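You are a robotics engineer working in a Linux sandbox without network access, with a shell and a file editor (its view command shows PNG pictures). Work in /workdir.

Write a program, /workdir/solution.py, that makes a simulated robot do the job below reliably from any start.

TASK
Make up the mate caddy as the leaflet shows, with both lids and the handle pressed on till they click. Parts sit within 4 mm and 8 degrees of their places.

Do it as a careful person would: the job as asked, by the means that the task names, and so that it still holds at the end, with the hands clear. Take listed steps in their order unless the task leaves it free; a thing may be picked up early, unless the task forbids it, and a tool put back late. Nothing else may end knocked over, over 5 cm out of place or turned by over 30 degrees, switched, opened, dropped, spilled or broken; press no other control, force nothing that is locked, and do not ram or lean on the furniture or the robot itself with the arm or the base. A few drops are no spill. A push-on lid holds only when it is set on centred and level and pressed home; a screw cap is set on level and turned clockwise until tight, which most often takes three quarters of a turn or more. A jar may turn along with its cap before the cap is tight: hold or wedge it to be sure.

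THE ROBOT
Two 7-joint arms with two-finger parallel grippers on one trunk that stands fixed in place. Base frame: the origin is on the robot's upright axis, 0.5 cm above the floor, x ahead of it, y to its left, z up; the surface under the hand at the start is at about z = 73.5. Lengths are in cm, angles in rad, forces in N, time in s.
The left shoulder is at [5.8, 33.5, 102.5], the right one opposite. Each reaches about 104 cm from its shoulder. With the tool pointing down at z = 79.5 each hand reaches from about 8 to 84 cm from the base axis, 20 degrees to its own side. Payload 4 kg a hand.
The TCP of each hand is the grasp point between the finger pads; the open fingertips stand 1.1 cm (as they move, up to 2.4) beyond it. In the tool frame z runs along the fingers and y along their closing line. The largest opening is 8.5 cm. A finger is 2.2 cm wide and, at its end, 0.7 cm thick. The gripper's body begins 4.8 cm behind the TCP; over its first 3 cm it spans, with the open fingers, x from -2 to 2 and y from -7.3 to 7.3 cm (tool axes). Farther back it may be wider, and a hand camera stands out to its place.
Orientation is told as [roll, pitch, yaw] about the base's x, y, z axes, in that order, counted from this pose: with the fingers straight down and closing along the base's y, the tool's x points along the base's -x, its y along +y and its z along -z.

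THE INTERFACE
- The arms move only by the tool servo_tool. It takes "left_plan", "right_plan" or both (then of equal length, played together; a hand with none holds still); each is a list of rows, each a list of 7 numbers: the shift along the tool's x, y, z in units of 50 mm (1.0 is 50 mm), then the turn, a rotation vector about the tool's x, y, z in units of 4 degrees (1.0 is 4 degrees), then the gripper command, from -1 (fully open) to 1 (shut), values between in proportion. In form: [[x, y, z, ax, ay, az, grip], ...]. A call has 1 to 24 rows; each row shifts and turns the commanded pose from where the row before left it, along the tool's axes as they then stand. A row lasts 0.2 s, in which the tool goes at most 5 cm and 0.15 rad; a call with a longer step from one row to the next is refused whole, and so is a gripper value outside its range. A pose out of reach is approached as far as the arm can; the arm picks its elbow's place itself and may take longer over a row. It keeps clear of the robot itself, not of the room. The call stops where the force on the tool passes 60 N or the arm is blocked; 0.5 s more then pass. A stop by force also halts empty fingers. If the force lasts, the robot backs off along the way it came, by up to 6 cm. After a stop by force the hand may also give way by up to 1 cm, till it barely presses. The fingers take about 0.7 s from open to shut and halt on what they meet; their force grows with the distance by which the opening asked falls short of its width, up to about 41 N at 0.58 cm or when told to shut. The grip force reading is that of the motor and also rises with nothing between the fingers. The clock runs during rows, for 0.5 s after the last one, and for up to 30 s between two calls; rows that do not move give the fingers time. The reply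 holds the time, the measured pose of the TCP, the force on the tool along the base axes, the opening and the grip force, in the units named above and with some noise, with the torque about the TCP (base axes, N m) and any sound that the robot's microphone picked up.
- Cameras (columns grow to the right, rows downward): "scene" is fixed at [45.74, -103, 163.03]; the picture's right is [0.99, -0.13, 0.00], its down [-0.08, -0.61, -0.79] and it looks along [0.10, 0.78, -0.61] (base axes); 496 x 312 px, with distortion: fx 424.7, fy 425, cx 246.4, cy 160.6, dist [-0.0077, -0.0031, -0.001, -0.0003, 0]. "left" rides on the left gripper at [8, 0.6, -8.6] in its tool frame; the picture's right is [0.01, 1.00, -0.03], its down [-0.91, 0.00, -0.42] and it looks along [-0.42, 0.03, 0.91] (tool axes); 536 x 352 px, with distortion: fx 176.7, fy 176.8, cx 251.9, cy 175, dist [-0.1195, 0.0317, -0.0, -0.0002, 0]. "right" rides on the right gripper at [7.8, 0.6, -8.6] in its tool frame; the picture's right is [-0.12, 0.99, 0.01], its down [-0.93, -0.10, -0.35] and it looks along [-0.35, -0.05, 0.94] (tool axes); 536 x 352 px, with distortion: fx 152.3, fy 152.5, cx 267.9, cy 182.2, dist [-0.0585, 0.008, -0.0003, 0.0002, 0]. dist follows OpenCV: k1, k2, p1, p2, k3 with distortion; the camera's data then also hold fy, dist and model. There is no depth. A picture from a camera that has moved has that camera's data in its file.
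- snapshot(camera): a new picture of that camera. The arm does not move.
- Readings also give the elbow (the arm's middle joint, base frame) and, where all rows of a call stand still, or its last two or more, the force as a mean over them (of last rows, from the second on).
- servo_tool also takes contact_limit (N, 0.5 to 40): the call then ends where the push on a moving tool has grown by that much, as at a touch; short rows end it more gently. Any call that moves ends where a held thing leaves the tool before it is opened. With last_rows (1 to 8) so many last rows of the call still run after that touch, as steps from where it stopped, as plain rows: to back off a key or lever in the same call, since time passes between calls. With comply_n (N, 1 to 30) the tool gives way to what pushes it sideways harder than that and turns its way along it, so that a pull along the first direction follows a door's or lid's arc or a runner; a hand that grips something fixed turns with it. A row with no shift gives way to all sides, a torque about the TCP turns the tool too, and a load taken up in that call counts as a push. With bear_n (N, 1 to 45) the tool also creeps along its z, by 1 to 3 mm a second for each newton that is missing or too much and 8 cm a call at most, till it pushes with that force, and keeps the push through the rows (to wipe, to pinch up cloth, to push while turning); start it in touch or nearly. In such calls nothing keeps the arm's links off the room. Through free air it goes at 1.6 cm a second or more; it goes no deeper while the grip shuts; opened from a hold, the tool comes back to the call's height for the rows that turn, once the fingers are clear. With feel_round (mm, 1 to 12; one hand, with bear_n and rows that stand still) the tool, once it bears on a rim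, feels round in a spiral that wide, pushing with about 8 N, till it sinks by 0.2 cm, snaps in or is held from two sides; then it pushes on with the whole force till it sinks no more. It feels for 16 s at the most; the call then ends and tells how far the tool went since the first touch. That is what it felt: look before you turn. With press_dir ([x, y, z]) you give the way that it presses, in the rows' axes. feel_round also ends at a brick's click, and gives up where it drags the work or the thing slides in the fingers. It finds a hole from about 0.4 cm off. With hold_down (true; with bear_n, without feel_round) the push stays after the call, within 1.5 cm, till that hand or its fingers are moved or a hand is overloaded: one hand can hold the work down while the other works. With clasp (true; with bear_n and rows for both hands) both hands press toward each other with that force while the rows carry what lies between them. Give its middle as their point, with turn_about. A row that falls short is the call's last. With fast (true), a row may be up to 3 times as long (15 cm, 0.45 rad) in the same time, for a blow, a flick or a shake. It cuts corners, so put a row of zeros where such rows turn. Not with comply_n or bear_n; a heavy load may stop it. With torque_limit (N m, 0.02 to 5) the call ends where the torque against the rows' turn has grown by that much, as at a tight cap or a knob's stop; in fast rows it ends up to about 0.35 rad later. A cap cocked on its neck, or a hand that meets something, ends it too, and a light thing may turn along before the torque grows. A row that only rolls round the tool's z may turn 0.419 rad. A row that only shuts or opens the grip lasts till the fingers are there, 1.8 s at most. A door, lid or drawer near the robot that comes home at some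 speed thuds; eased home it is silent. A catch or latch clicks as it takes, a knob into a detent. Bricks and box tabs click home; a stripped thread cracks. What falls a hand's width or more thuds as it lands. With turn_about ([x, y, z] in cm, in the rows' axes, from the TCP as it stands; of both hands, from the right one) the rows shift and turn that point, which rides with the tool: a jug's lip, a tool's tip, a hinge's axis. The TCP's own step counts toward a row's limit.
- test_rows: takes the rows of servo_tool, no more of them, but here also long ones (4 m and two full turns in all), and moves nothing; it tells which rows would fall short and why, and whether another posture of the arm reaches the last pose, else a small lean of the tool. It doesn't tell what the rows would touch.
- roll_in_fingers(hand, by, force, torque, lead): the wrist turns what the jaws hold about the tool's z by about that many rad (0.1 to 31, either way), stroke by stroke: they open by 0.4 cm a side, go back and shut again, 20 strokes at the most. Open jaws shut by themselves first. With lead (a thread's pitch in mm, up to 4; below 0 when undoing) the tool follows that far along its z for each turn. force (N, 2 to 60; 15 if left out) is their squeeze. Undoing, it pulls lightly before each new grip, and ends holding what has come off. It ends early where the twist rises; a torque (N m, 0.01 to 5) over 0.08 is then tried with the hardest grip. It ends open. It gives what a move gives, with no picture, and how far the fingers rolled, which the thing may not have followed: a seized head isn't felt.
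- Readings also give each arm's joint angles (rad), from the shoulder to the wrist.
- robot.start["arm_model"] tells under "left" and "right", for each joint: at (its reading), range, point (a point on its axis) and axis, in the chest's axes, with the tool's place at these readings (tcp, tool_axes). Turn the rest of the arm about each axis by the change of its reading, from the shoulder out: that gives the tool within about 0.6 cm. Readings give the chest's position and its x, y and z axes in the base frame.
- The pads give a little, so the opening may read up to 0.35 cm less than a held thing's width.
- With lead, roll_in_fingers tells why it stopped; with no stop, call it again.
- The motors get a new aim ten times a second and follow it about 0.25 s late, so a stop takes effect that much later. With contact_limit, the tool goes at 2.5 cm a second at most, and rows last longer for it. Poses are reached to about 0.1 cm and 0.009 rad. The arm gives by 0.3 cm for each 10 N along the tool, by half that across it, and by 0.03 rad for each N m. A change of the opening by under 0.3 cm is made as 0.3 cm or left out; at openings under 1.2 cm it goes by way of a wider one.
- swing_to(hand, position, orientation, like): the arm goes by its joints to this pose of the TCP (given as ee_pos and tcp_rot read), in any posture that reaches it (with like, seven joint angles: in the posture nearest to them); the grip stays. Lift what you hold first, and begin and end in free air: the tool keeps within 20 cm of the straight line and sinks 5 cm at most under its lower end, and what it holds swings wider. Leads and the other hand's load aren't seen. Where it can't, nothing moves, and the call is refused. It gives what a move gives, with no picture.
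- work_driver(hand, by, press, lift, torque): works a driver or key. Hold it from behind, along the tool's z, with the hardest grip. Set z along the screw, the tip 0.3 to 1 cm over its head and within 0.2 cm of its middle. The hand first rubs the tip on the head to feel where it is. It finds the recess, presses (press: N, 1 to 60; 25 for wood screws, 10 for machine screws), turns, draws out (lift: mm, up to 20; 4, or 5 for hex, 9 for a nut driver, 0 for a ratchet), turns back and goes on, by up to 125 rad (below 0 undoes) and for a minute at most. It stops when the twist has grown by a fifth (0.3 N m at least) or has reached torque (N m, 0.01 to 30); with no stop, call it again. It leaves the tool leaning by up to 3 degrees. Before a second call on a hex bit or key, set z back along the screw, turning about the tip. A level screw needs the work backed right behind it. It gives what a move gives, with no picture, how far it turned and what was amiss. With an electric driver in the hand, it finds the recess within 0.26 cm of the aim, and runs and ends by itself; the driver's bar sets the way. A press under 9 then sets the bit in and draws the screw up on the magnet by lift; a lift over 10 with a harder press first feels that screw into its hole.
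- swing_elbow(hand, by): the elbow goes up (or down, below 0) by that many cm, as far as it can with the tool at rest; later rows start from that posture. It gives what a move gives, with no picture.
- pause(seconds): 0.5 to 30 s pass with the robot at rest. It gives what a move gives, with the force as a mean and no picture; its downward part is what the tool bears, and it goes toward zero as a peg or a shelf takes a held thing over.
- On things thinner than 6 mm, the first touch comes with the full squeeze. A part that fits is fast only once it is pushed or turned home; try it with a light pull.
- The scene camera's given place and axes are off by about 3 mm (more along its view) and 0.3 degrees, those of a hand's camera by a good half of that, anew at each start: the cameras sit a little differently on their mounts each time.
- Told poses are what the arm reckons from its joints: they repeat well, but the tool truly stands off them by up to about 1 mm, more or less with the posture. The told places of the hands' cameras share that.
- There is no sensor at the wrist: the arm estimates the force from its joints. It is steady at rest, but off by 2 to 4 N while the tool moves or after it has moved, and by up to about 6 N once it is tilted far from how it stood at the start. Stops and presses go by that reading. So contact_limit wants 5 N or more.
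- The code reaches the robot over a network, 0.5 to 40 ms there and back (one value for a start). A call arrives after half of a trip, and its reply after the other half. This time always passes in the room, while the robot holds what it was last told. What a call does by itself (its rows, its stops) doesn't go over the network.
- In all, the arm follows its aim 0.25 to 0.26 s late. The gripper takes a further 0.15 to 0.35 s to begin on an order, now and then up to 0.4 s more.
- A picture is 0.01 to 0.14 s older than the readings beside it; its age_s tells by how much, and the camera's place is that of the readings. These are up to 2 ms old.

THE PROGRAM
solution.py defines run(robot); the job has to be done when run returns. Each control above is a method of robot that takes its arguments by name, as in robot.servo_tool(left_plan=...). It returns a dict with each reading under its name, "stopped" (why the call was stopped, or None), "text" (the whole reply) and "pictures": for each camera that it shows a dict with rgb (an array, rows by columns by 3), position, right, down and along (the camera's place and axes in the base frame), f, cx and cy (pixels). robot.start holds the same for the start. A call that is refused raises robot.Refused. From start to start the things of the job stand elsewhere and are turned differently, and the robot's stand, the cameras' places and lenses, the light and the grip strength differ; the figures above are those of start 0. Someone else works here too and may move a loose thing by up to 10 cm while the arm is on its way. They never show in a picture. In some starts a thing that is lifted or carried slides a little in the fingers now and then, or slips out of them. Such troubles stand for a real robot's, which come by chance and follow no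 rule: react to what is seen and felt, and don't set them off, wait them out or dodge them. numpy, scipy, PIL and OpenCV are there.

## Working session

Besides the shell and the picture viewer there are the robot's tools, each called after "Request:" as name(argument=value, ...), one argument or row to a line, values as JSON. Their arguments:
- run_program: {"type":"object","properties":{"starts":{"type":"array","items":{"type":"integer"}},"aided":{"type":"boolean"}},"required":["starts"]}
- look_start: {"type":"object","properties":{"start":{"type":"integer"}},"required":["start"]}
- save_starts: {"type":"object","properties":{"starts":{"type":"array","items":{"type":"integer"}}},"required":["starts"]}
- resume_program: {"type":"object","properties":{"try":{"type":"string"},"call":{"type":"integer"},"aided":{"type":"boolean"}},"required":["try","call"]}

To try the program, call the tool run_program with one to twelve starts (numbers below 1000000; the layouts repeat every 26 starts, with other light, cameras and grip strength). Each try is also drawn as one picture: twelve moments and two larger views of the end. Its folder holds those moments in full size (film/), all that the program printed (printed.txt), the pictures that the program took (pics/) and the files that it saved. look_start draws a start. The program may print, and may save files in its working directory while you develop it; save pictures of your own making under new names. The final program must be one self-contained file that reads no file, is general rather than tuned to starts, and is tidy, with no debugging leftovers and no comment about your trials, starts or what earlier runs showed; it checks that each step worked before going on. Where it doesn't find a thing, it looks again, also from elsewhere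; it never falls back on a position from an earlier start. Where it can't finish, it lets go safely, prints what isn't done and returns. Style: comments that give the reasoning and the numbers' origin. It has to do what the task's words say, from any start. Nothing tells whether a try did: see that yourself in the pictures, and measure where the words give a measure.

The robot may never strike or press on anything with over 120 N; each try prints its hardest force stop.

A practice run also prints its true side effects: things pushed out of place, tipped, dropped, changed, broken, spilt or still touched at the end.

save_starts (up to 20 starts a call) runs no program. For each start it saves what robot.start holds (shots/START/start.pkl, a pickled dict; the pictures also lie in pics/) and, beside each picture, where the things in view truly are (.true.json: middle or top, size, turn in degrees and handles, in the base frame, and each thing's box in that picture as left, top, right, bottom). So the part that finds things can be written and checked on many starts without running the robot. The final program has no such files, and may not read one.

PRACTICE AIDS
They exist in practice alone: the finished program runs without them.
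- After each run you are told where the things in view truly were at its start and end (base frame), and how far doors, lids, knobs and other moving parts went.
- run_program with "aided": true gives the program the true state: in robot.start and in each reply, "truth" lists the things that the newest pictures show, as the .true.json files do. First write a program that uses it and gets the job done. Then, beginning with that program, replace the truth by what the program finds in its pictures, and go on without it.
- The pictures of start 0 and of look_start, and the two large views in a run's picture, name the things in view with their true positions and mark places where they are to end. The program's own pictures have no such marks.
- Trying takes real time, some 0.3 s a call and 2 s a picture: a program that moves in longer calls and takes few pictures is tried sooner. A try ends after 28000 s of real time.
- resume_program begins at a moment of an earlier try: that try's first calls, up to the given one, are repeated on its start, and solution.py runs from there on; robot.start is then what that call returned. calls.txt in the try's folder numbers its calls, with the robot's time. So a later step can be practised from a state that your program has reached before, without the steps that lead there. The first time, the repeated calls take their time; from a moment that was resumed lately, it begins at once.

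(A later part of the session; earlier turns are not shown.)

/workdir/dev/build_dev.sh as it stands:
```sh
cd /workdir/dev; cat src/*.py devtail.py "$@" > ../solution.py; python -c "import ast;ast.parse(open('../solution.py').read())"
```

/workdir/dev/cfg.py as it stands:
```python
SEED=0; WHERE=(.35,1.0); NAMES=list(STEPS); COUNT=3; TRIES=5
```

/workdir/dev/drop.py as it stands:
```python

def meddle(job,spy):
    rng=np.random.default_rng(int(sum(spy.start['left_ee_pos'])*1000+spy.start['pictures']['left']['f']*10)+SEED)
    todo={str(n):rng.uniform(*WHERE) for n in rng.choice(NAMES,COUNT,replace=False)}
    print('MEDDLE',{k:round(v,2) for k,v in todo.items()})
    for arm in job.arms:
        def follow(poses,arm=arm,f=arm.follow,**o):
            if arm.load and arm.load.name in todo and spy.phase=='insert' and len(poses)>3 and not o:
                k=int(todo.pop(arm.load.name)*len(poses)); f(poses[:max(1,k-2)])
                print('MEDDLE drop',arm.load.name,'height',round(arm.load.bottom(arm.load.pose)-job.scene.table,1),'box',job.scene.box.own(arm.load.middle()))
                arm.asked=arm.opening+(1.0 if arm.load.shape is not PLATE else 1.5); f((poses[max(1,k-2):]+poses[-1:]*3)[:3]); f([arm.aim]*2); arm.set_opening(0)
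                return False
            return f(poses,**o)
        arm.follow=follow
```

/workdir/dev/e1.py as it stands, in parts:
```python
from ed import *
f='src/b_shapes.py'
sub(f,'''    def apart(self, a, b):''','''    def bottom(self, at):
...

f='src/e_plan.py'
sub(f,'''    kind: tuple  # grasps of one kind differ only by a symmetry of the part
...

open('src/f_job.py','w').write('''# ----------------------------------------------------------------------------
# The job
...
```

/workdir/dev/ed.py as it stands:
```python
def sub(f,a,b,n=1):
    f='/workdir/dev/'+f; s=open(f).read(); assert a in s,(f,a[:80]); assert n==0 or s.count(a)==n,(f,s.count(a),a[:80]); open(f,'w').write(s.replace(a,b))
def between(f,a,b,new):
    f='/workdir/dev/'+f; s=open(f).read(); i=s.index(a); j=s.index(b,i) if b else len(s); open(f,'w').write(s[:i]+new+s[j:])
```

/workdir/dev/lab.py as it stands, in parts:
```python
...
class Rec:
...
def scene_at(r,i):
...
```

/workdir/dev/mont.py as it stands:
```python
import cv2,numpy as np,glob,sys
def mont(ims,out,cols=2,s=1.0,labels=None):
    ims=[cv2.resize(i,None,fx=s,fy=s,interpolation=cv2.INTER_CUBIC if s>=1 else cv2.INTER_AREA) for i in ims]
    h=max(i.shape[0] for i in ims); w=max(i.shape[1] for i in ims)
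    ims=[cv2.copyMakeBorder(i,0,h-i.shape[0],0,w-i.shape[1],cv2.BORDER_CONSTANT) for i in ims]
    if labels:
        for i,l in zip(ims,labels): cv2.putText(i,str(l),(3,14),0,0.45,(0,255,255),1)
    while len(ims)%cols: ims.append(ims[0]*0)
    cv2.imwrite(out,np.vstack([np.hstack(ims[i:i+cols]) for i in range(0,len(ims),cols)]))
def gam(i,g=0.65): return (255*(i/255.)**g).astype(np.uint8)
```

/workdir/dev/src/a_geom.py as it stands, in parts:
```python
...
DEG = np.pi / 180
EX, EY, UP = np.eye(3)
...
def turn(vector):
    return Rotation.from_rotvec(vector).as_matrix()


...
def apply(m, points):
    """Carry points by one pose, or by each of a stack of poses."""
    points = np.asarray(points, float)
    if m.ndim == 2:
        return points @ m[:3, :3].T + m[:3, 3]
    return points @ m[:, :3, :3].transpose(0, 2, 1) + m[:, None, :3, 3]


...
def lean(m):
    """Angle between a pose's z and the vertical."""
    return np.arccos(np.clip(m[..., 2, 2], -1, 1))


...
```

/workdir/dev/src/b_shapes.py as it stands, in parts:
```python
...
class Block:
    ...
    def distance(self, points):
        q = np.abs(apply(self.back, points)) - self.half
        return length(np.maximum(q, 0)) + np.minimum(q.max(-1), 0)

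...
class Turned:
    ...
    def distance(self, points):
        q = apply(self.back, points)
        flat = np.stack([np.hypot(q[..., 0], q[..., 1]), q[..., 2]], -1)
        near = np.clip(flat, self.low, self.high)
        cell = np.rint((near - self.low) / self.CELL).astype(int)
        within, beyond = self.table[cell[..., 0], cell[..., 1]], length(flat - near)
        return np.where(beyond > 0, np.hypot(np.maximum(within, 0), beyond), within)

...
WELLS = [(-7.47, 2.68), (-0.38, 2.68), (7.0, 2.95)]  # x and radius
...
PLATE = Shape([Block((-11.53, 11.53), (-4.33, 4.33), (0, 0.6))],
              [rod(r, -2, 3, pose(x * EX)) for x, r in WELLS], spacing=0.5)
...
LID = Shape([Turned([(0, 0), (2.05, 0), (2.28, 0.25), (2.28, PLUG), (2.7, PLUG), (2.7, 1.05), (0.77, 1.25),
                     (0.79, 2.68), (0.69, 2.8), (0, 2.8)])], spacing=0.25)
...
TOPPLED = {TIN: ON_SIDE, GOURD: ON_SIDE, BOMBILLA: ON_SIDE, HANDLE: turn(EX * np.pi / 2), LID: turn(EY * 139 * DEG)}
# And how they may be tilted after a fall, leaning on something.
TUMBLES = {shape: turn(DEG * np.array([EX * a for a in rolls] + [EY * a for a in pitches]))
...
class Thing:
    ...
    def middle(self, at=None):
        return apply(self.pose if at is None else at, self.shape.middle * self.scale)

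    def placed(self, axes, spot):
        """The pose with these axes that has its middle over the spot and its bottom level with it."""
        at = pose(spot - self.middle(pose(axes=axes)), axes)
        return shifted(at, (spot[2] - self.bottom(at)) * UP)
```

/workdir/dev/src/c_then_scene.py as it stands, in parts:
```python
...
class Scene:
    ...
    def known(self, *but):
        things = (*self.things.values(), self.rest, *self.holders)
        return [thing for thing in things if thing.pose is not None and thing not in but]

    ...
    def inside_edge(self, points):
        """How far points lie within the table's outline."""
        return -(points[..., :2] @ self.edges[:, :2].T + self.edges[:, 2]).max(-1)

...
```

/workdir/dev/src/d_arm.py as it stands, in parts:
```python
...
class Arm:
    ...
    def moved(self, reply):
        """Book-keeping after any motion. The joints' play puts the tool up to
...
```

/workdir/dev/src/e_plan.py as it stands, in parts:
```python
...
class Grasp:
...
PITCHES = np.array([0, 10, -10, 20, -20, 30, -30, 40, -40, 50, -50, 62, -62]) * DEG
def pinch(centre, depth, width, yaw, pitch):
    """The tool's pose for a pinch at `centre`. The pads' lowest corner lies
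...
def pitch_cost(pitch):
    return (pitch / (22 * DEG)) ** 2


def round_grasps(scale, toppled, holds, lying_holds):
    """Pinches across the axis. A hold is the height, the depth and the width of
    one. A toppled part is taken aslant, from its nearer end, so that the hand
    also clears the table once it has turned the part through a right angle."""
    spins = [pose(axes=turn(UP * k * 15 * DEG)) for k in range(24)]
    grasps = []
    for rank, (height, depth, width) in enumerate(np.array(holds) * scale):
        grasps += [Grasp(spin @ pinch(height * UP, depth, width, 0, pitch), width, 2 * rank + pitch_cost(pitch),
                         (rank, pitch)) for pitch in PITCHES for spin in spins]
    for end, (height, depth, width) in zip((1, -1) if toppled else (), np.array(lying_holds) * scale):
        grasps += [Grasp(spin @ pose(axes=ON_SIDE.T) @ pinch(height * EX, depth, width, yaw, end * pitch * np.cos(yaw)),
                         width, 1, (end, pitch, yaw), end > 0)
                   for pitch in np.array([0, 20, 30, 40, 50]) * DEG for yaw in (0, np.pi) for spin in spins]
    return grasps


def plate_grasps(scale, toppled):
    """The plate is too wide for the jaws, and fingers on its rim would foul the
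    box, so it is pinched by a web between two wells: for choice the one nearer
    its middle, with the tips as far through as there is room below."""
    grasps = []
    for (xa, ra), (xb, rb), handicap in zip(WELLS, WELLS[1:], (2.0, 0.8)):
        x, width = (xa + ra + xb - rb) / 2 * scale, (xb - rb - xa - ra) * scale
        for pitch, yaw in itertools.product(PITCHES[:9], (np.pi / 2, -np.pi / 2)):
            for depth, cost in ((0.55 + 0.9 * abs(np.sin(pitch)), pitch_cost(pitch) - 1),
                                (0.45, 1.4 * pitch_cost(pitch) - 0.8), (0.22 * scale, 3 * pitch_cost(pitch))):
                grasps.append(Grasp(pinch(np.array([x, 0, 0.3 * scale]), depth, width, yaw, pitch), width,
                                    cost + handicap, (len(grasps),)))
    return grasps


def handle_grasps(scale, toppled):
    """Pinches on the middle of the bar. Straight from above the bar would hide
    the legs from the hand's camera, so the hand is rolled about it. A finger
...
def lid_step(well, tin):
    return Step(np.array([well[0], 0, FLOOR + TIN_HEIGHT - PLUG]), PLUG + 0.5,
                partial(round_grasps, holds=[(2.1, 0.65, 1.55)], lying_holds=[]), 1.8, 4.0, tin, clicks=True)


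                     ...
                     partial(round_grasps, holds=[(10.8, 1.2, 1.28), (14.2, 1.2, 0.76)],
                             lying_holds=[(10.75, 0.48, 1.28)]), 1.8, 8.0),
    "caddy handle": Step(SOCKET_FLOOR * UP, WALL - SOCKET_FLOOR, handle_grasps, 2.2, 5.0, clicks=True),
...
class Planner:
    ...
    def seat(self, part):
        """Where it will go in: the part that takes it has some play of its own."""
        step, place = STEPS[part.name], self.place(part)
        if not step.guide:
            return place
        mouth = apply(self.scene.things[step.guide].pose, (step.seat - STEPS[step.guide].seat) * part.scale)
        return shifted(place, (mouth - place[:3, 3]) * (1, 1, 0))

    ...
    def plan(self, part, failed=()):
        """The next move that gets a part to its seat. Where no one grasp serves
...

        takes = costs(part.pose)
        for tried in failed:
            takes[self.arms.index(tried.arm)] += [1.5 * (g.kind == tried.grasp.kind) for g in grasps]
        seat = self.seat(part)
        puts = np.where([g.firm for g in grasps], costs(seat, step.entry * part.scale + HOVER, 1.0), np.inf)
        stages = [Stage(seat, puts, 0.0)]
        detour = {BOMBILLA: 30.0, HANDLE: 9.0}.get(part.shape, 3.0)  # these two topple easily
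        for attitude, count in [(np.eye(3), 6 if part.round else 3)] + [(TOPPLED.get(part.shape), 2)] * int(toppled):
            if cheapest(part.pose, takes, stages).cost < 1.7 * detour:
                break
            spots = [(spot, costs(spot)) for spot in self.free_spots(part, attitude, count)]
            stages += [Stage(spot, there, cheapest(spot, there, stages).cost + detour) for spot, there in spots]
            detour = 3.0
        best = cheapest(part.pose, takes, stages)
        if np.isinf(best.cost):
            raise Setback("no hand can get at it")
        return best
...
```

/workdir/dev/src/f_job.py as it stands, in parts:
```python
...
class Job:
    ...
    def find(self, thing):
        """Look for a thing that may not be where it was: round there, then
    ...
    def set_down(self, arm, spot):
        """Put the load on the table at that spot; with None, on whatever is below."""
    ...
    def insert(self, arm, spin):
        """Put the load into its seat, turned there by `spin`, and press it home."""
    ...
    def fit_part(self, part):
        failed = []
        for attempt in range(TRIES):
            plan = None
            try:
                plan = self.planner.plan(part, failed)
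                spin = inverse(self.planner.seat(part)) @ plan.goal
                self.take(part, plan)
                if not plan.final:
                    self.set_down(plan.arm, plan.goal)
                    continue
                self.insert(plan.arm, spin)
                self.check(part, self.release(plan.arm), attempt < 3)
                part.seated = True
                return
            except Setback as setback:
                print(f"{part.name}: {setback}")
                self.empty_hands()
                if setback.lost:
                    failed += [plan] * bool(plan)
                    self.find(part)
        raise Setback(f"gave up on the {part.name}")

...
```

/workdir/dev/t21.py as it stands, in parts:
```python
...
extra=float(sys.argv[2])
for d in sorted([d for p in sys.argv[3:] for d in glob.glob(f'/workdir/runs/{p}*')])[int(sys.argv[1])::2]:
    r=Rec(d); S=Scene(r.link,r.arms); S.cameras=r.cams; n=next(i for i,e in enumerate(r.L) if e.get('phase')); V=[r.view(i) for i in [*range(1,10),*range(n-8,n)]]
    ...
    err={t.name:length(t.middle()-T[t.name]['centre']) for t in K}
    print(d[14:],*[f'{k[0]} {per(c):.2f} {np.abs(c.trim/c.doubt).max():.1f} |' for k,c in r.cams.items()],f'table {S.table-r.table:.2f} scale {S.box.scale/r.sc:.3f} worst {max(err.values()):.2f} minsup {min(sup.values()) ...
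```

```bash
cd /workdir/dev; cat > t26.py <<'EOF'
from lab import *
names=[a.replace('_',' ') for a in sys.argv[2:] if a[0]!='0']; D=sorted(d for p in sys.argv[2:] if p[0]=='0' for d in glob.glob(f'/workdir/runs/{p}*'))
rng=np.random.default_rng(int(sys.argv[1])); tot={}
for d in D[int(sys.argv[1])::2]:
    r=Rec(d)
    for n in names:
        I=[i for i,e in enumerate(r.L) if e.get('part')==n and e.get('phase')=='take']
        if not I: continue
        S=scene_at(r,I[0]); P=Planner(S,r.arms); t=S.things[n]; a=t.middle(); b=P.seat(t)[:3,3]; k=0
        for _ in range(300):
            spot=a+(b-a)*rng.uniform(0.1,1)+rng.normal(size=3)*9; spot[2]=S.table
            at=t.placed(turn(UP*rng.uniform(0,6.3))@TOPPLED.get(t.shape,np.eye(3)),spot)
            pts=apply(at,t.shape.points*t.scale)
            gap=min(o.distance(pts).min() for o in S.known(t,S.rest))
            if gap<0 or S.inside_edge(t.middle(at))<1: continue
            t.pose=at; out=[]; t0=time.time()
            for step in range(4):
                try: p=P.plan(t)
                except Setback: out.append('FAIL'); break
                out.append(f'{p.arm.side[0]}{p.cost:.0f}')
                if p.final: break
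                t.pose=p.goal
            else: out.append('LOOP')
            bad=out[-1] in('FAIL','LOOP'); tot.setdefault(n,[]).append(bad)
            if bad or len(out)>2: print(d[14:],n,t.middle(at),'axis',at[:3,2],f'gap {gap:.1f}',out,f'cpu {time.time()-t0:.0f}',flush=True)
            k+=1
            if k==5: break
print({n:(sum(v),len(v)) for n,v in tot.items()})
EOF
cat par.sh; time sh par.sh t26.py 025 caddy_handle yerba_tin bombilla mate_gourd well_plate
```

```text
export OMP_NUM_THREADS=1 OPENBLAS_NUM_THREADS=1; s=$1; shift; (python $s 0 "$@" > /tmp/o0 2>&1 & python $s 1 "$@" > /tmp/o1 2>&1; wait); cat /tmp/o0 /tmp/o1 | sort
025_start23 caddy handle [ 91.97 -37.81  75.03] axis [ 0.65 -0.76  0.  ] gap 1.1 ['r16', 'r12', 'r1'] cpu 5
025_start23 caddy handle [ 98.64 -36.79  75.03] axis [ 0.86 -0.51  0.  ] gap 4.0 ['r17', 'r12', 'r1'] cpu 5
025_start23 mate gourd [79.55 -8.25 76.93] axis [-0.06  1.    0.  ] gap 0.4 ['FAIL'] cpu 3
025_start34 bombilla [ 59.77 -14.09  75.65] axis [ 1.   -0.06  0.  ] gap 2.7 ['FAIL'] cpu 3
025_start50 well plate [98.73  0.1  73.31] axis [0. 0. 1.] gap 4.2 ['FAIL'] cpu 1
025_start51 well plate [86.25  0.38 73.88] axis [0. 0. 1.] gap 4.8 ['FAIL'] cpu 1
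025_start52 bombilla [83.49 -2.42 73.99] axis [0.63 0.78 0.  ] gap 4.1 ['FAIL'] cpu 3
025_start52 bombilla [83.52 -0.02 73.99] axis [ 0.78 -0.62  0.  ] gap 3.0 ['FAIL'] cpu 3
025_start52 caddy handle [ 85.26 -18.34  74.3 ] axis [0.94 0.33 0.  ] gap 2.4 ['r16', 'r12', 'l1'] cpu 5
025_start53 caddy handle [ 71.42 -29.95  75.39] axis [ 0.99 -0.13  0.  ] gap 0.0 ['r16', 'l12', 'r1'] cpu 6
025_start53 well plate [97.76  7.33 74.71] axis [0. 0. 1.] gap 4.2 ['FAIL'] cpu 1
025_start56 bombilla [55.45 -3.62 74.92] axis [ 0.79 -0.62  0.  ] gap 1.6 ['FAIL'] cpu 3
025_start56 yerba tin [58.94 35.87 76.82] axis [-0.89 -0.45  0.  ] gap 0.0 ['FAIL'] cpu 2
025_start57 bombilla [ 66.47 -31.28  73.57] axis [-0.51 -0.86  0.  ] gap 0.4 ['FAIL'] cpu 3
025_start57 bombilla [ 84.59 -52.62  73.57] axis [0.98 0.2  0.  ] gap 2.1 ['FAIL'] cpu 3
025_start57 caddy handle [ 74.36 -41.77  73.87] axis [ 0.92 -0.38  0.  ] gap 0.0 ['r16', 'r12', 'r1'] cpu 6
025_start57 caddy handle [ 82.33 -37.47  73.87] axis [0.94 0.35 0.  ] gap 0.3 ['r16', 'r12', 'r1'] cpu 6
025_start58 bombilla [ 77.82 -45.32  74.97] axis [ 0.26 -0.97  0.  ] gap 9.6 ['FAIL'] cpu 3
025_start58 bombilla [ 79.32 -33.7   74.97] axis [0.54 0.84 0.  ] gap 0.4 ['FAIL'] cpu 3
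025_start58 bombilla [ 85.98 -33.35  74.97] axis [0.84 0.54 0.  ] gap 4.2 ['FAIL'] cpu 2
025_start58 caddy handle [ 67.79 -60.47  75.28] axis [ 0.32 -0.95  0.  ] gap 0.6 ['r16', 'l12', 'r1'] cpu 5
025_start59 well plate [98.22 -6.32 74.63] axis [0. 0. 1.] gap 1.4 ['FAIL'] cpu 1
{'caddy handle': (0, 25), 'yerba tin': (0, 30), 'bombilla': (4, 25), 'mate gourd': (1, 25), 'well plate': (2, 30)}
{'caddy handle': (0, 30), 'yerba tin': (1, 30), 'bombilla': (5, 30), 'mate gourd': (0, 30), 'well plate': (2, 30)}
real	3m14.415s
user	6m3.559s
sys	0m1.263s
```

```bash
cd /workdir/dev; cat > /tmp/e3.py <<'EOF'
import sys; sys.path.insert(0,'/workdir/dev')
from ed import *
sub('src/e_plan.py','''    one. A toppled part is taken aslant, from its nearer end, so that the hand
    also clears the table once it has turned the part through a right angle."""''','''    one. A toppled part is taken aslant: by the first hold from its top end, so that
    the hand still clears the table once it has stood the part up; by the others
    from its bottom end, which only serves to move it."""''')
sub('src/e_plan.py','zip((1, -1) if toppled','zip((1, -1, -1) if toppled')
sub('src/e_plan.py','lying_holds=[]), 1.8, 4.0, tin, clicks=True)','lying_holds=[(0.87, 0.7, 5.4)] * 2),\n                1.8, 4.0, tin, clicks=True)')
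sub('src/e_plan.py','lying_holds=[(10.75, 0.48, 1.28)]), 1.8, 8.0)','lying_holds=[(10.75, 0.48, 1.28)] * 2 + [(1.9, 0.45, 1.18)]), 1.8, 8.0)')
sub('src/e_plan.py','''    its middle, with the tips as far through as there is room below."""''','''    its middle, with the tips as far through as there is room below. Beside the
    middle well it can be taken as well, but only to be moved."""''')
sub('src/e_plan.py','''                                    cost + handicap, (len(grasps),)))
''','''                                    cost + handicap, (len(grasps),)))
    x, inner, outer = np.array([*WELLS[1], PLATE.high[1]]) * scale
    for pitch, yaw, side in itertools.product(PITCHES[:11], (0, np.pi), (1, -1)):
        tool = pinch(np.array([x, side * (inner + outer) / 2, 0.3 * scale]), 0.22 * scale, outer - inner, yaw, pitch)
        grasps.append(Grasp(tool, outer - inner, 12 + 3 * pitch_cost(pitch), (len(grasps),), False))
''')
sub('src/e_plan.py','''        for attitude, count in [(np.eye(3), 6 if part.round else 3)] + [(TOPPLED.get(part.shape), 2)] * int(toppled):
''','''        attitudes = [(np.eye(3), 6 if part.round else 3)]
        if toppled:
            attitudes += [(ASLANT, 2)] * (part.shape is LID) + [(TOPPLED[part.shape], 2)]
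        for attitude, count in attitudes:
''')
sub('src/b_shapes.py','''# And how they may be tilted''','''ASLANT = turn(EY * 42 * DEG)  # no hand can turn it all the way back, but from here it drops onto its plug
# How they may be tilted''')
sub('src/f_job.py','''                    self.set_down(plan.arm, plan.goal)
''','''                    self.set_down(plan.arm, plan.goal)
                    if lean(plan.goal) > 0.3:  # it won't have stayed quite as it was left
                        self.find(part)
''')
EOF
python /tmp/e3.py;  time sh par.sh t26.py 025 bombilla well_plate yerba_tin_lid | cut -c1-140
```

```text
             ~~~~~~~~~~~~~^^^^^^^^^^^^^^^^^^^^^^^^^^
             ~~~~~~~~~~~~~^^^^^^^^^^^^^^^^^^^^^^^^^^
           ~~~~~~^^^
           ~~~~~~^^^
       ~~~~~~~~^^^^^^^^^^^^^^^^^^^^^^^^^^
       ~~~~~~~~^^^^^^^^^^^^^^^^^^^^^^^^^^
    if cheapest(part.pose, takes, stages).cost < 1.7 * detour:
    if cheapest(part.pose, takes, stages).cost < 1.7 * detour:
    kinds = np.array(list(kinds.values()))
    kinds = np.array(list(kinds.values()))
    plans = [self.transfer(grasps, at, takes, stage) for stage in stages]
    plans = [self.transfer(grasps, at, takes, stage) for stage in stages]
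    try: p=P.plan(t)
    try: p=P.plan(t)
  File "/workdir/dev/src/e_plan.py", line 255, in transfer
  File "/workdir/dev/src/e_plan.py", line 255, in transfer
  File "/workdir/dev/src/e_plan.py", line 281, in cheapest
  File "/workdir/dev/src/e_plan.py", line 281, in cheapest
  File "/workdir/dev/src/e_plan.py", line 295, in plan
  File "/workdir/dev/src/e_plan.py", line 295, in plan
  File "/workdir/dev/t26.py", line 18, in <module>
  File "/workdir/dev/t26.py", line 18, in <module>
Traceback (most recent call last):
Traceback (most recent call last):
ValueError: setting an array element with a sequence. The requested array has an inhomogeneous shape after 1 dimensions. The detected shape 
ValueError: setting an array element with a sequence. The requested array has an inhomogeneous shape after 1 dimensions. The detected shape 
real	0m1.509s
user	0m2.406s
sys	0m0.336s
```

```bash
cd /workdir/dev; python - <<'EOF'
from ed import *
sub('src/e_plan.py','(end, pitch, yaw), end > 0','(end, height, pitch, yaw), end > 0')
EOF
time sh par.sh t26.py 025 bombilla well_plate yerba_tin_lid | cut -c1-140
```

```text
025_start23 well plate [111.81  12.45  74.38] axis [0. 0. 1.] gap 4.1 ['FAIL'] cpu 1
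025_start23 yerba tin lid [55.37  8.11 75.58] axis [ 0.57 -0.33 -0.75] gap 9.3 ['l10', 'r6', 'r1'] cpu 10
025_start23 yerba tin lid [60.33 -8.5  75.58] axis [ 0.24 -0.61 -0.75] gap 1.6 ['FAIL'] cpu 5
025_start34 bombilla [ 75.31 -23.61  75.65] axis [-0.75 -0.66  0.  ] gap 0.3 ['FAIL'] cpu 5
025_start34 yerba tin lid [58.48 17.91 76.49] axis [ 0.18 -0.63 -0.75] gap 3.4 ['l10', 'r6', 'r1'] cpu 10
025_start34 yerba tin lid [63.81 19.41 76.49] axis [ 0.65 -0.04 -0.75] gap 7.1 ['l10', 'r6', 'r1'] cpu 11
025_start34 yerba tin lid [66.57  6.12 76.49] axis [-0.63  0.17 -0.75] gap 3.8 ['l10', 'l6', 'r1'] cpu 11
025_start34 yerba tin lid [68.17  0.26 76.49] axis [-0.62  0.2  -0.75] gap 7.1 ['l10', 'l6', 'r1'] cpu 11
025_start50 yerba tin lid [ 37.75 -24.71  74.43] axis [-0.59  0.29 -0.75] gap 2.3 ['l11', 'r6', 'l1'] cpu 11
025_start51 well plate [ 95.64 -28.81  73.88] axis [0. 0. 1.] gap 0.2 ['FAIL'] cpu 1
025_start51 well plate [100.49 -22.42  73.88] axis [0. 0. 1.] gap 3.8 ['FAIL'] cpu 1
025_start51 yerba tin lid [ 70.87 -33.34  75.04] axis [-0.58  0.3  -0.75] gap 3.5 ['r10', 'l6', 'r1'] cpu 11
025_start51 yerba tin lid [ 72.2  -30.11  75.04] axis [-0.29  0.59 -0.75] gap 2.8 ['r10', 'r6', 'r1'] cpu 11
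025_start51 yerba tin lid [ 87.85 -27.5   75.04] axis [-0.61 -0.23 -0.75] gap 0.3 ['FAIL'] cpu 5
025_start51 yerba tin lid [78.66 -5.85 75.04] axis [ 0.57 -0.32 -0.75] gap 6.0 ['r11', 'r6', 'r1'] cpu 11
025_start52 yerba tin lid [55.7   3.9  74.83] axis [ 0.66  0.03 -0.75] gap 4.5 ['r10', 'l6', 'l1'] cpu 12
025_start52 yerba tin lid [76.73  3.37 74.83] axis [-0.62  0.21 -0.75] gap 0.7 ['l11', 'l6', 'l1'] cpu 12
025_start52 yerba tin lid [78.56  9.01 74.83] axis [ 0.19 -0.63 -0.75] gap 0.2 ['FAIL'] cpu 6
025_start53 yerba tin lid [ 54.25 -15.69  75.97] axis [ 0.41 -0.51 -0.75] gap 1.8 ['l10', 'l6', 'l1'] cpu 11
025_start53 yerba tin lid [52.29 -0.43 75.97] axis [ 0.65 -0.04 -0.75] gap 2.2 ['r10', 'l6', 'l1'] cpu 12
025_start53 yerba tin lid [59.43  2.8  75.97] axis [ 0.65 -0.07 -0.75] gap 0.5 ['FAIL'] cpu 6
025_start55 yerba tin lid [ 48.17 -34.98  74.96] axis [-0.62 -0.21 -0.75] gap 0.3 ['FAIL'] cpu 5
025_start55 yerba tin lid [ 49.36 -43.99  74.96] axis [ 0.08 -0.65 -0.75] gap 0.9 ['r10', 'l6', 'l1'] cpu 11
025_start56 bombilla [98.05  1.33 74.92] axis [ 0.27 -0.96  0.  ] gap 2.0 ['FAIL'] cpu 4
025_start56 yerba tin lid [58.56 -7.69 75.77] axis [-0.15  0.64 -0.75] gap 2.1 ['r10', 'l6', 'r1'] cpu 11
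025_start56 yerba tin lid [60.85 25.12 75.77] axis [ 0.62  0.22 -0.75] gap 0.7 ['l11', 'r6', 'l1'] cpu 12
025_start56 yerba tin lid [70.46 14.16 75.77] axis [-0.55 -0.35 -0.75] gap 1.5 ['l10', 'l6', 'r1'] cpu 11
025_start57 well plate [103.46   7.73  73.28] axis [0. 0. 1.] gap 4.3 ['FAIL'] cpu 1
025_start57 yerba tin lid [ 54.45 -29.19  74.39] axis [-0.15  0.64 -0.75] gap 1.0 ['FAIL'] cpu 5
025_start57 yerba tin lid [ 71.27 -19.68  74.39] axis [ 0.3  -0.58 -0.75] gap 0.1 ['FAIL'] cpu 6
025_start58 yerba tin lid [ 58.78 -32.17  75.8 ] axis [-0.22  0.62 -0.75] gap 3.7 ['r10', 'r7', 'r1'] cpu 11
025_start58 yerba tin lid [ 64.28 -29.64  75.8 ] axis [ 0.6  -0.26 -0.75] gap 0.4 ['FAIL'] cpu 5
025_start58 yerba tin lid [ 65.97 -28.89  75.8 ] axis [ 0.04 -0.65 -0.75] gap 0.1 ['r10', 'r7', 'r1'] cpu 11
025_start60 yerba tin lid [33.9  22.6  76.52] axis [ 0.01 -0.66 -0.75] gap 3.4 ['r10', 'l6', 'r1'] cpu 11
025_start60 yerba tin lid [71.75  0.18 76.52] axis [-0.56  0.35 -0.75] gap 10.2 ['l10', 'l6', 'r1'] cpu 11
{'bombilla': (0, 25), 'well plate': (2, 30), 'yerba tin lid': (5, 25)}
{'bombilla': (2, 30), 'well plate': (2, 30), 'yerba tin lid': (3, 30)}
real	5m9.418s
user	8m26.038s
sys	0m1.128s
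```

```bash
cd /workdir/dev; echo "SEED=1; WHERE=(.3,1.0); NAMES=list(STEPS); COUNT=3; TRIES=6" > cfg.py; sh build_dev.sh drop.py cfg.py
```

```text
(no output)
```

Request:
run_program(
  starts=[57,59,61,62,63,64,65,66,67,68,69,70],
  aided=true,
)

```text
start 57: the simulator could not run this start; take another

start 59: the program ran to its end; ended at 1199 s after 647 calls; force stops 0; side effects: none; picture: runs/026_start59/film.png
truly, at the start (base frame, cm): mate caddy box middle [48.2, -23.5, 77.6], turned 155.0 degrees; well plate middle [79.0, 0.7, 76.0], turned -115.0 degrees; yerba tin middle [87.2, -6.1, 78.5], turned -126.0 degrees; sugar tin middle [57.7, -5.3, 78.5], turned -96.0 degrees; mate gourd middle [61.3, 4.2, 78.5], turned 73.0 degrees; bombilla middle [55.5, -62.9, 83.9], turned 179.0 degrees; yerba tin lid middle [43.2, -39.3, 75.9], turned -135.0 degrees; sugar tin lid middle [70.7, -41.2, 75.9], turned -160.0 degrees; caddy handle middle [62.9, -64.2, 84.7], turned 102.0 degrees; parts board middle [60.3, -62.6, 77.2], turned -86.0 degrees
truly, at the end (base frame, cm): mate caddy box middle [48.2, -23.5, 77.6], turned 156.0 degrees; well plate middle [47.8, -24.7, 78.5], turned 156.0 degrees; yerba tin middle [55.1, -27.9, 79.4], turned 143.0 degrees; sugar tin middle [48.2, -24.9, 79.4], turned 140.0 degrees; mate gourd middle [61.3, 4.2, 78.5], turned 73.0 degrees; bombilla middle [55.5, -62.9, 83.9], turned 179.0 degrees; yerba tin lid middle [47.1, -2.1, 75.9], turned -33.0 degrees; sugar tin lid middle [70.7, -41.2, 75.9], turned -160.0 degrees; caddy handle middle [62.9, -64.2, 84.7], turned 102.0 degrees

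start 61: the simulator could not run this start; take another

start 62: the program ran to its end; ended at 2346 s after 1343 calls; force stops 0; side effects: none; picture: runs/026_start62/film.png
truly, at the start (base frame, cm): mate caddy box middle [56.9, -1.0, 76.7], turned 177.0 degrees; well plate middle [75.0, 29.1, 75.9], turned 111.0 degrees; yerba tin middle [57.4, 18.4, 77.6], turned 77.0 degrees; sugar tin middle [49.5, 43.8, 77.6], turned -36.0 degrees; mate gourd middle [41.5, 17.4, 77.6], turned 60.0 degrees; bombilla middle [63.1, -41.8, 82.6], turned -89.0 degrees; yerba tin lid middle [41.9, -36.7, 75.1], turned 24.0 degrees; sugar tin lid middle [61.5, -14.6, 75.1], turned -54.0 degrees; caddy handle middle [69.4, -39.3, 83.3], turned 126.0 degrees
truly, at the end (base frame, cm): mate caddy box middle [56.9, -1.0, 76.7], turned 177.0 degrees; well plate middle [56.9, -2.1, 77.6], turned 177.0 degrees; sugar tin middle [57.3, -2.1, 78.3], turned 24.0 degrees; mate gourd middle [41.5, 17.4, 77.6], turned 60.0 degrees; bombilla middle [63.1, -41.8, 82.6], turned -89.0 degrees; yerba tin lid middle [64.4, -2.4, 82.9], turned 65.0 degrees; sugar tin lid middle [42.0, -18.0, 75.1], turned 161.0 degrees; caddy handle middle [69.4, -39.3, 83.3], turned 126.0 degrees

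start 63: the program ran to its end; ended at 1489 s after 757 calls; force stops 0; side effects: none; picture: runs/026_start63/film.png
truly, at the start (base frame, cm): mate caddy box middle [68.1, -4.5, 76.9], turned -161.0 degrees; well plate middle [71.4, 34.0, 75.9], turned 105.0 degrees; yerba tin middle [41.4, 18.6, 77.8], turned -177.0 degrees; sugar tin middle [41.3, 29.5, 77.8], turned -135.0 degrees; mate gourd middle [72.9, 15.0, 77.8], turned 12.0 degrees; bombilla middle [62.9, -27.7, 82.8], turned -171.0 degrees; yerba tin lid middle [44.0, 9.0, 75.3], turned -139.0 degrees; sugar tin lid middle [52.0, -27.0, 75.3], turned 146.0 degrees; caddy handle middle [69.4, -29.8, 83.6], turned 105.0 degrees; parts board middle [69.2, -28.6, 76.5], turned -75.0 degrees
truly, at the end (base frame, cm): mate caddy box middle [68.2, -4.5, 76.9], turned -161.0 degrees; well plate middle [68.6, -5.5, 77.8], turned -161.0 degrees; yerba tin middle [75.6, -3.0, 78.6], turned 147.0 degrees; sugar tin middle [69.0, -5.4, 78.6], turned -62.0 degrees; mate gourd middle [61.9, -7.7, 78.6], turned -4.0 degrees; bombilla middle [58.4, -2.3, 82.4], turned -154.0 degrees; yerba tin lid middle [75.6, -3.0, 83.2], turned -167.0 degrees; sugar tin lid middle [69.0, -5.4, 83.2], turned 152.0 degrees; caddy handle middle [68.5, -5.5, 83.8], turned -161.0 degrees

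start 64: the simulator could not run this start; take another

start 65: the simulator could not run this start; take another

start 66: the program ran to its end; ended at 866 s after 463 calls; force stops 0; side effects: none; picture: runs/026_start66/film.png
truly, at the start (base frame, cm): mate caddy box middle [48.5, -8.6, 76.6], turned 32.0 degrees; well plate middle [70.3, 9.0, 76.0], turned 99.0 degrees; yerba tin middle [42.2, 23.0, 77.4], turned -152.0 degrees; sugar tin middle [56.6, 19.4, 77.4], turned -53.0 degrees; mate gourd middle [51.5, 13.1, 77.4], turned -72.0 degrees; bombilla middle [62.2, -48.4, 82.1], turned 57.0 degrees; yerba tin lid middle [45.8, -40.9, 75.1], turned -89.0 degrees; sugar tin lid middle [79.1, -44.3, 75.1], turned 37.0 degrees; caddy handle middle [69.5, -46.0, 82.8], turned 91.0 degrees; ribbed rest middle [70.1, 9.4, 74.8], turned -102.0 degrees
truly, at the end (base frame, cm): mate caddy box middle [48.5, -8.6, 76.6], turned 32.0 degrees; well plate middle [48.0, -7.7, 77.4], turned 31.0 degrees; yerba tin middle [42.1, -11.2, 78.2], turned 163.0 degrees; sugar tin middle [47.7, -7.8, 78.2], turned -85.0 degrees; mate gourd middle [53.6, -5.2, 79.4], turned -85.0 degrees; bombilla middle [62.2, -48.4, 82.1], turned 57.0 degrees; yerba tin lid middle [42.1, -11.2, 82.4], turned -41.0 degrees; sugar tin lid middle [47.7, -7.8, 82.4], turned 85.0 degrees; caddy handle middle [69.5, -46.0, 82.8], turned 91.0 degrees

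start 67: the simulator could not run this start; take another

start 68: the simulator could not run this start; take another

start 69: the program ran to its end; ended at 1392 s after 535 calls; force stops 0; side effects: none; picture: runs/026_start69/film.png
truly, at the start (base frame, cm): mate caddy box middle [57.7, -8.2, 76.8], turned -89.0 degrees; well plate middle [77.4, 20.6, 75.3], turned -84.0 degrees; yerba tin middle [52.0, 28.9, 77.6], turned -161.0 degrees; sugar tin middle [43.3, -9.2, 77.6], turned -21.0 degrees; mate gourd middle [60.0, 15.5, 77.6], turned -83.0 degrees; bombilla middle [55.6, -37.2, 82.6], turned -58.0 degrees; yerba tin lid middle [32.2, -32.2, 75.2], turned -92.0 degrees; sugar tin lid middle [76.4, -2.6, 75.2], turned -72.0 degrees; caddy handle middle [62.8, -38.5, 83.3], turned 77.0 degrees; parts board middle [59.7, -38.9, 76.4], turned -113.0 degrees
truly, at the end (base frame, cm): mate caddy box middle [57.7, -8.3, 76.8], turned -89.0 degrees; well plate middle [58.7, -8.3, 77.6], turned -89.0 degrees; yerba tin middle [58.6, -1.0, 78.4], turned 174.0 degrees; mate gourd middle [60.0, 15.5, 77.6], turned -83.0 degrees; bombilla middle [55.6, -37.2, 82.6], turned -58.0 degrees; yerba tin lid middle [32.2, -32.2, 75.2], turned -92.0 degrees; sugar tin lid middle [76.4, -2.6, 75.2], turned -72.0 degrees; caddy handle middle [62.8, -38.5, 83.3], turned 77.0 degrees

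start 70: the program ran to its end; ended at 2738 s after 1499 calls; force stops 0; side effects: none; picture: runs/026_start70/film.png
truly, at the start (base frame, cm): mate caddy box middle [64.2, -7.8, 77.5], turned 1.0 degrees; well plate middle [81.4, 15.6, 75.0], turned -94.0 degrees; yerba tin middle [42.0, 20.3, 78.5], turned -141.0 degrees; sugar tin middle [65.2, 38.5, 78.5], turned -2.0 degrees; mate gourd middle [71.8, 15.9, 78.5], turned 57.0 degrees; bombilla middle [67.7, -39.0, 83.8], turned -146.0 degrees; yerba tin lid middle [40.4, -16.9, 75.8], turned -47.0 degrees; sugar tin lid middle [52.5, -42.5, 75.8], turned -175.0 degrees; caddy handle middle [76.7, -37.5, 84.6], turned 69.0 degrees
truly, at the end (base frame, cm): mate caddy box middle [64.3, -7.7, 77.5], turned 1.0 degrees; well plate middle [64.3, -6.6, 78.5], turned 1.0 degrees; yerba tin middle [56.4, -6.9, 79.3], turned -163.0 degrees; sugar tin middle [64.0, -6.7, 79.3], turned -45.0 degrees; mate gourd middle [71.7, -6.5, 79.3], turned 40.0 degrees; bombilla middle [73.5, -13.1, 83.4], turned -117.0 degrees; yerba tin lid middle [56.4, -6.9, 84.2], turned -32.0 degrees; sugar tin lid middle [64.0, -6.7, 84.2], turned -143.0 degrees; caddy handle middle [62.7, 25.9, 83.3], turned 4.0 degrees
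```

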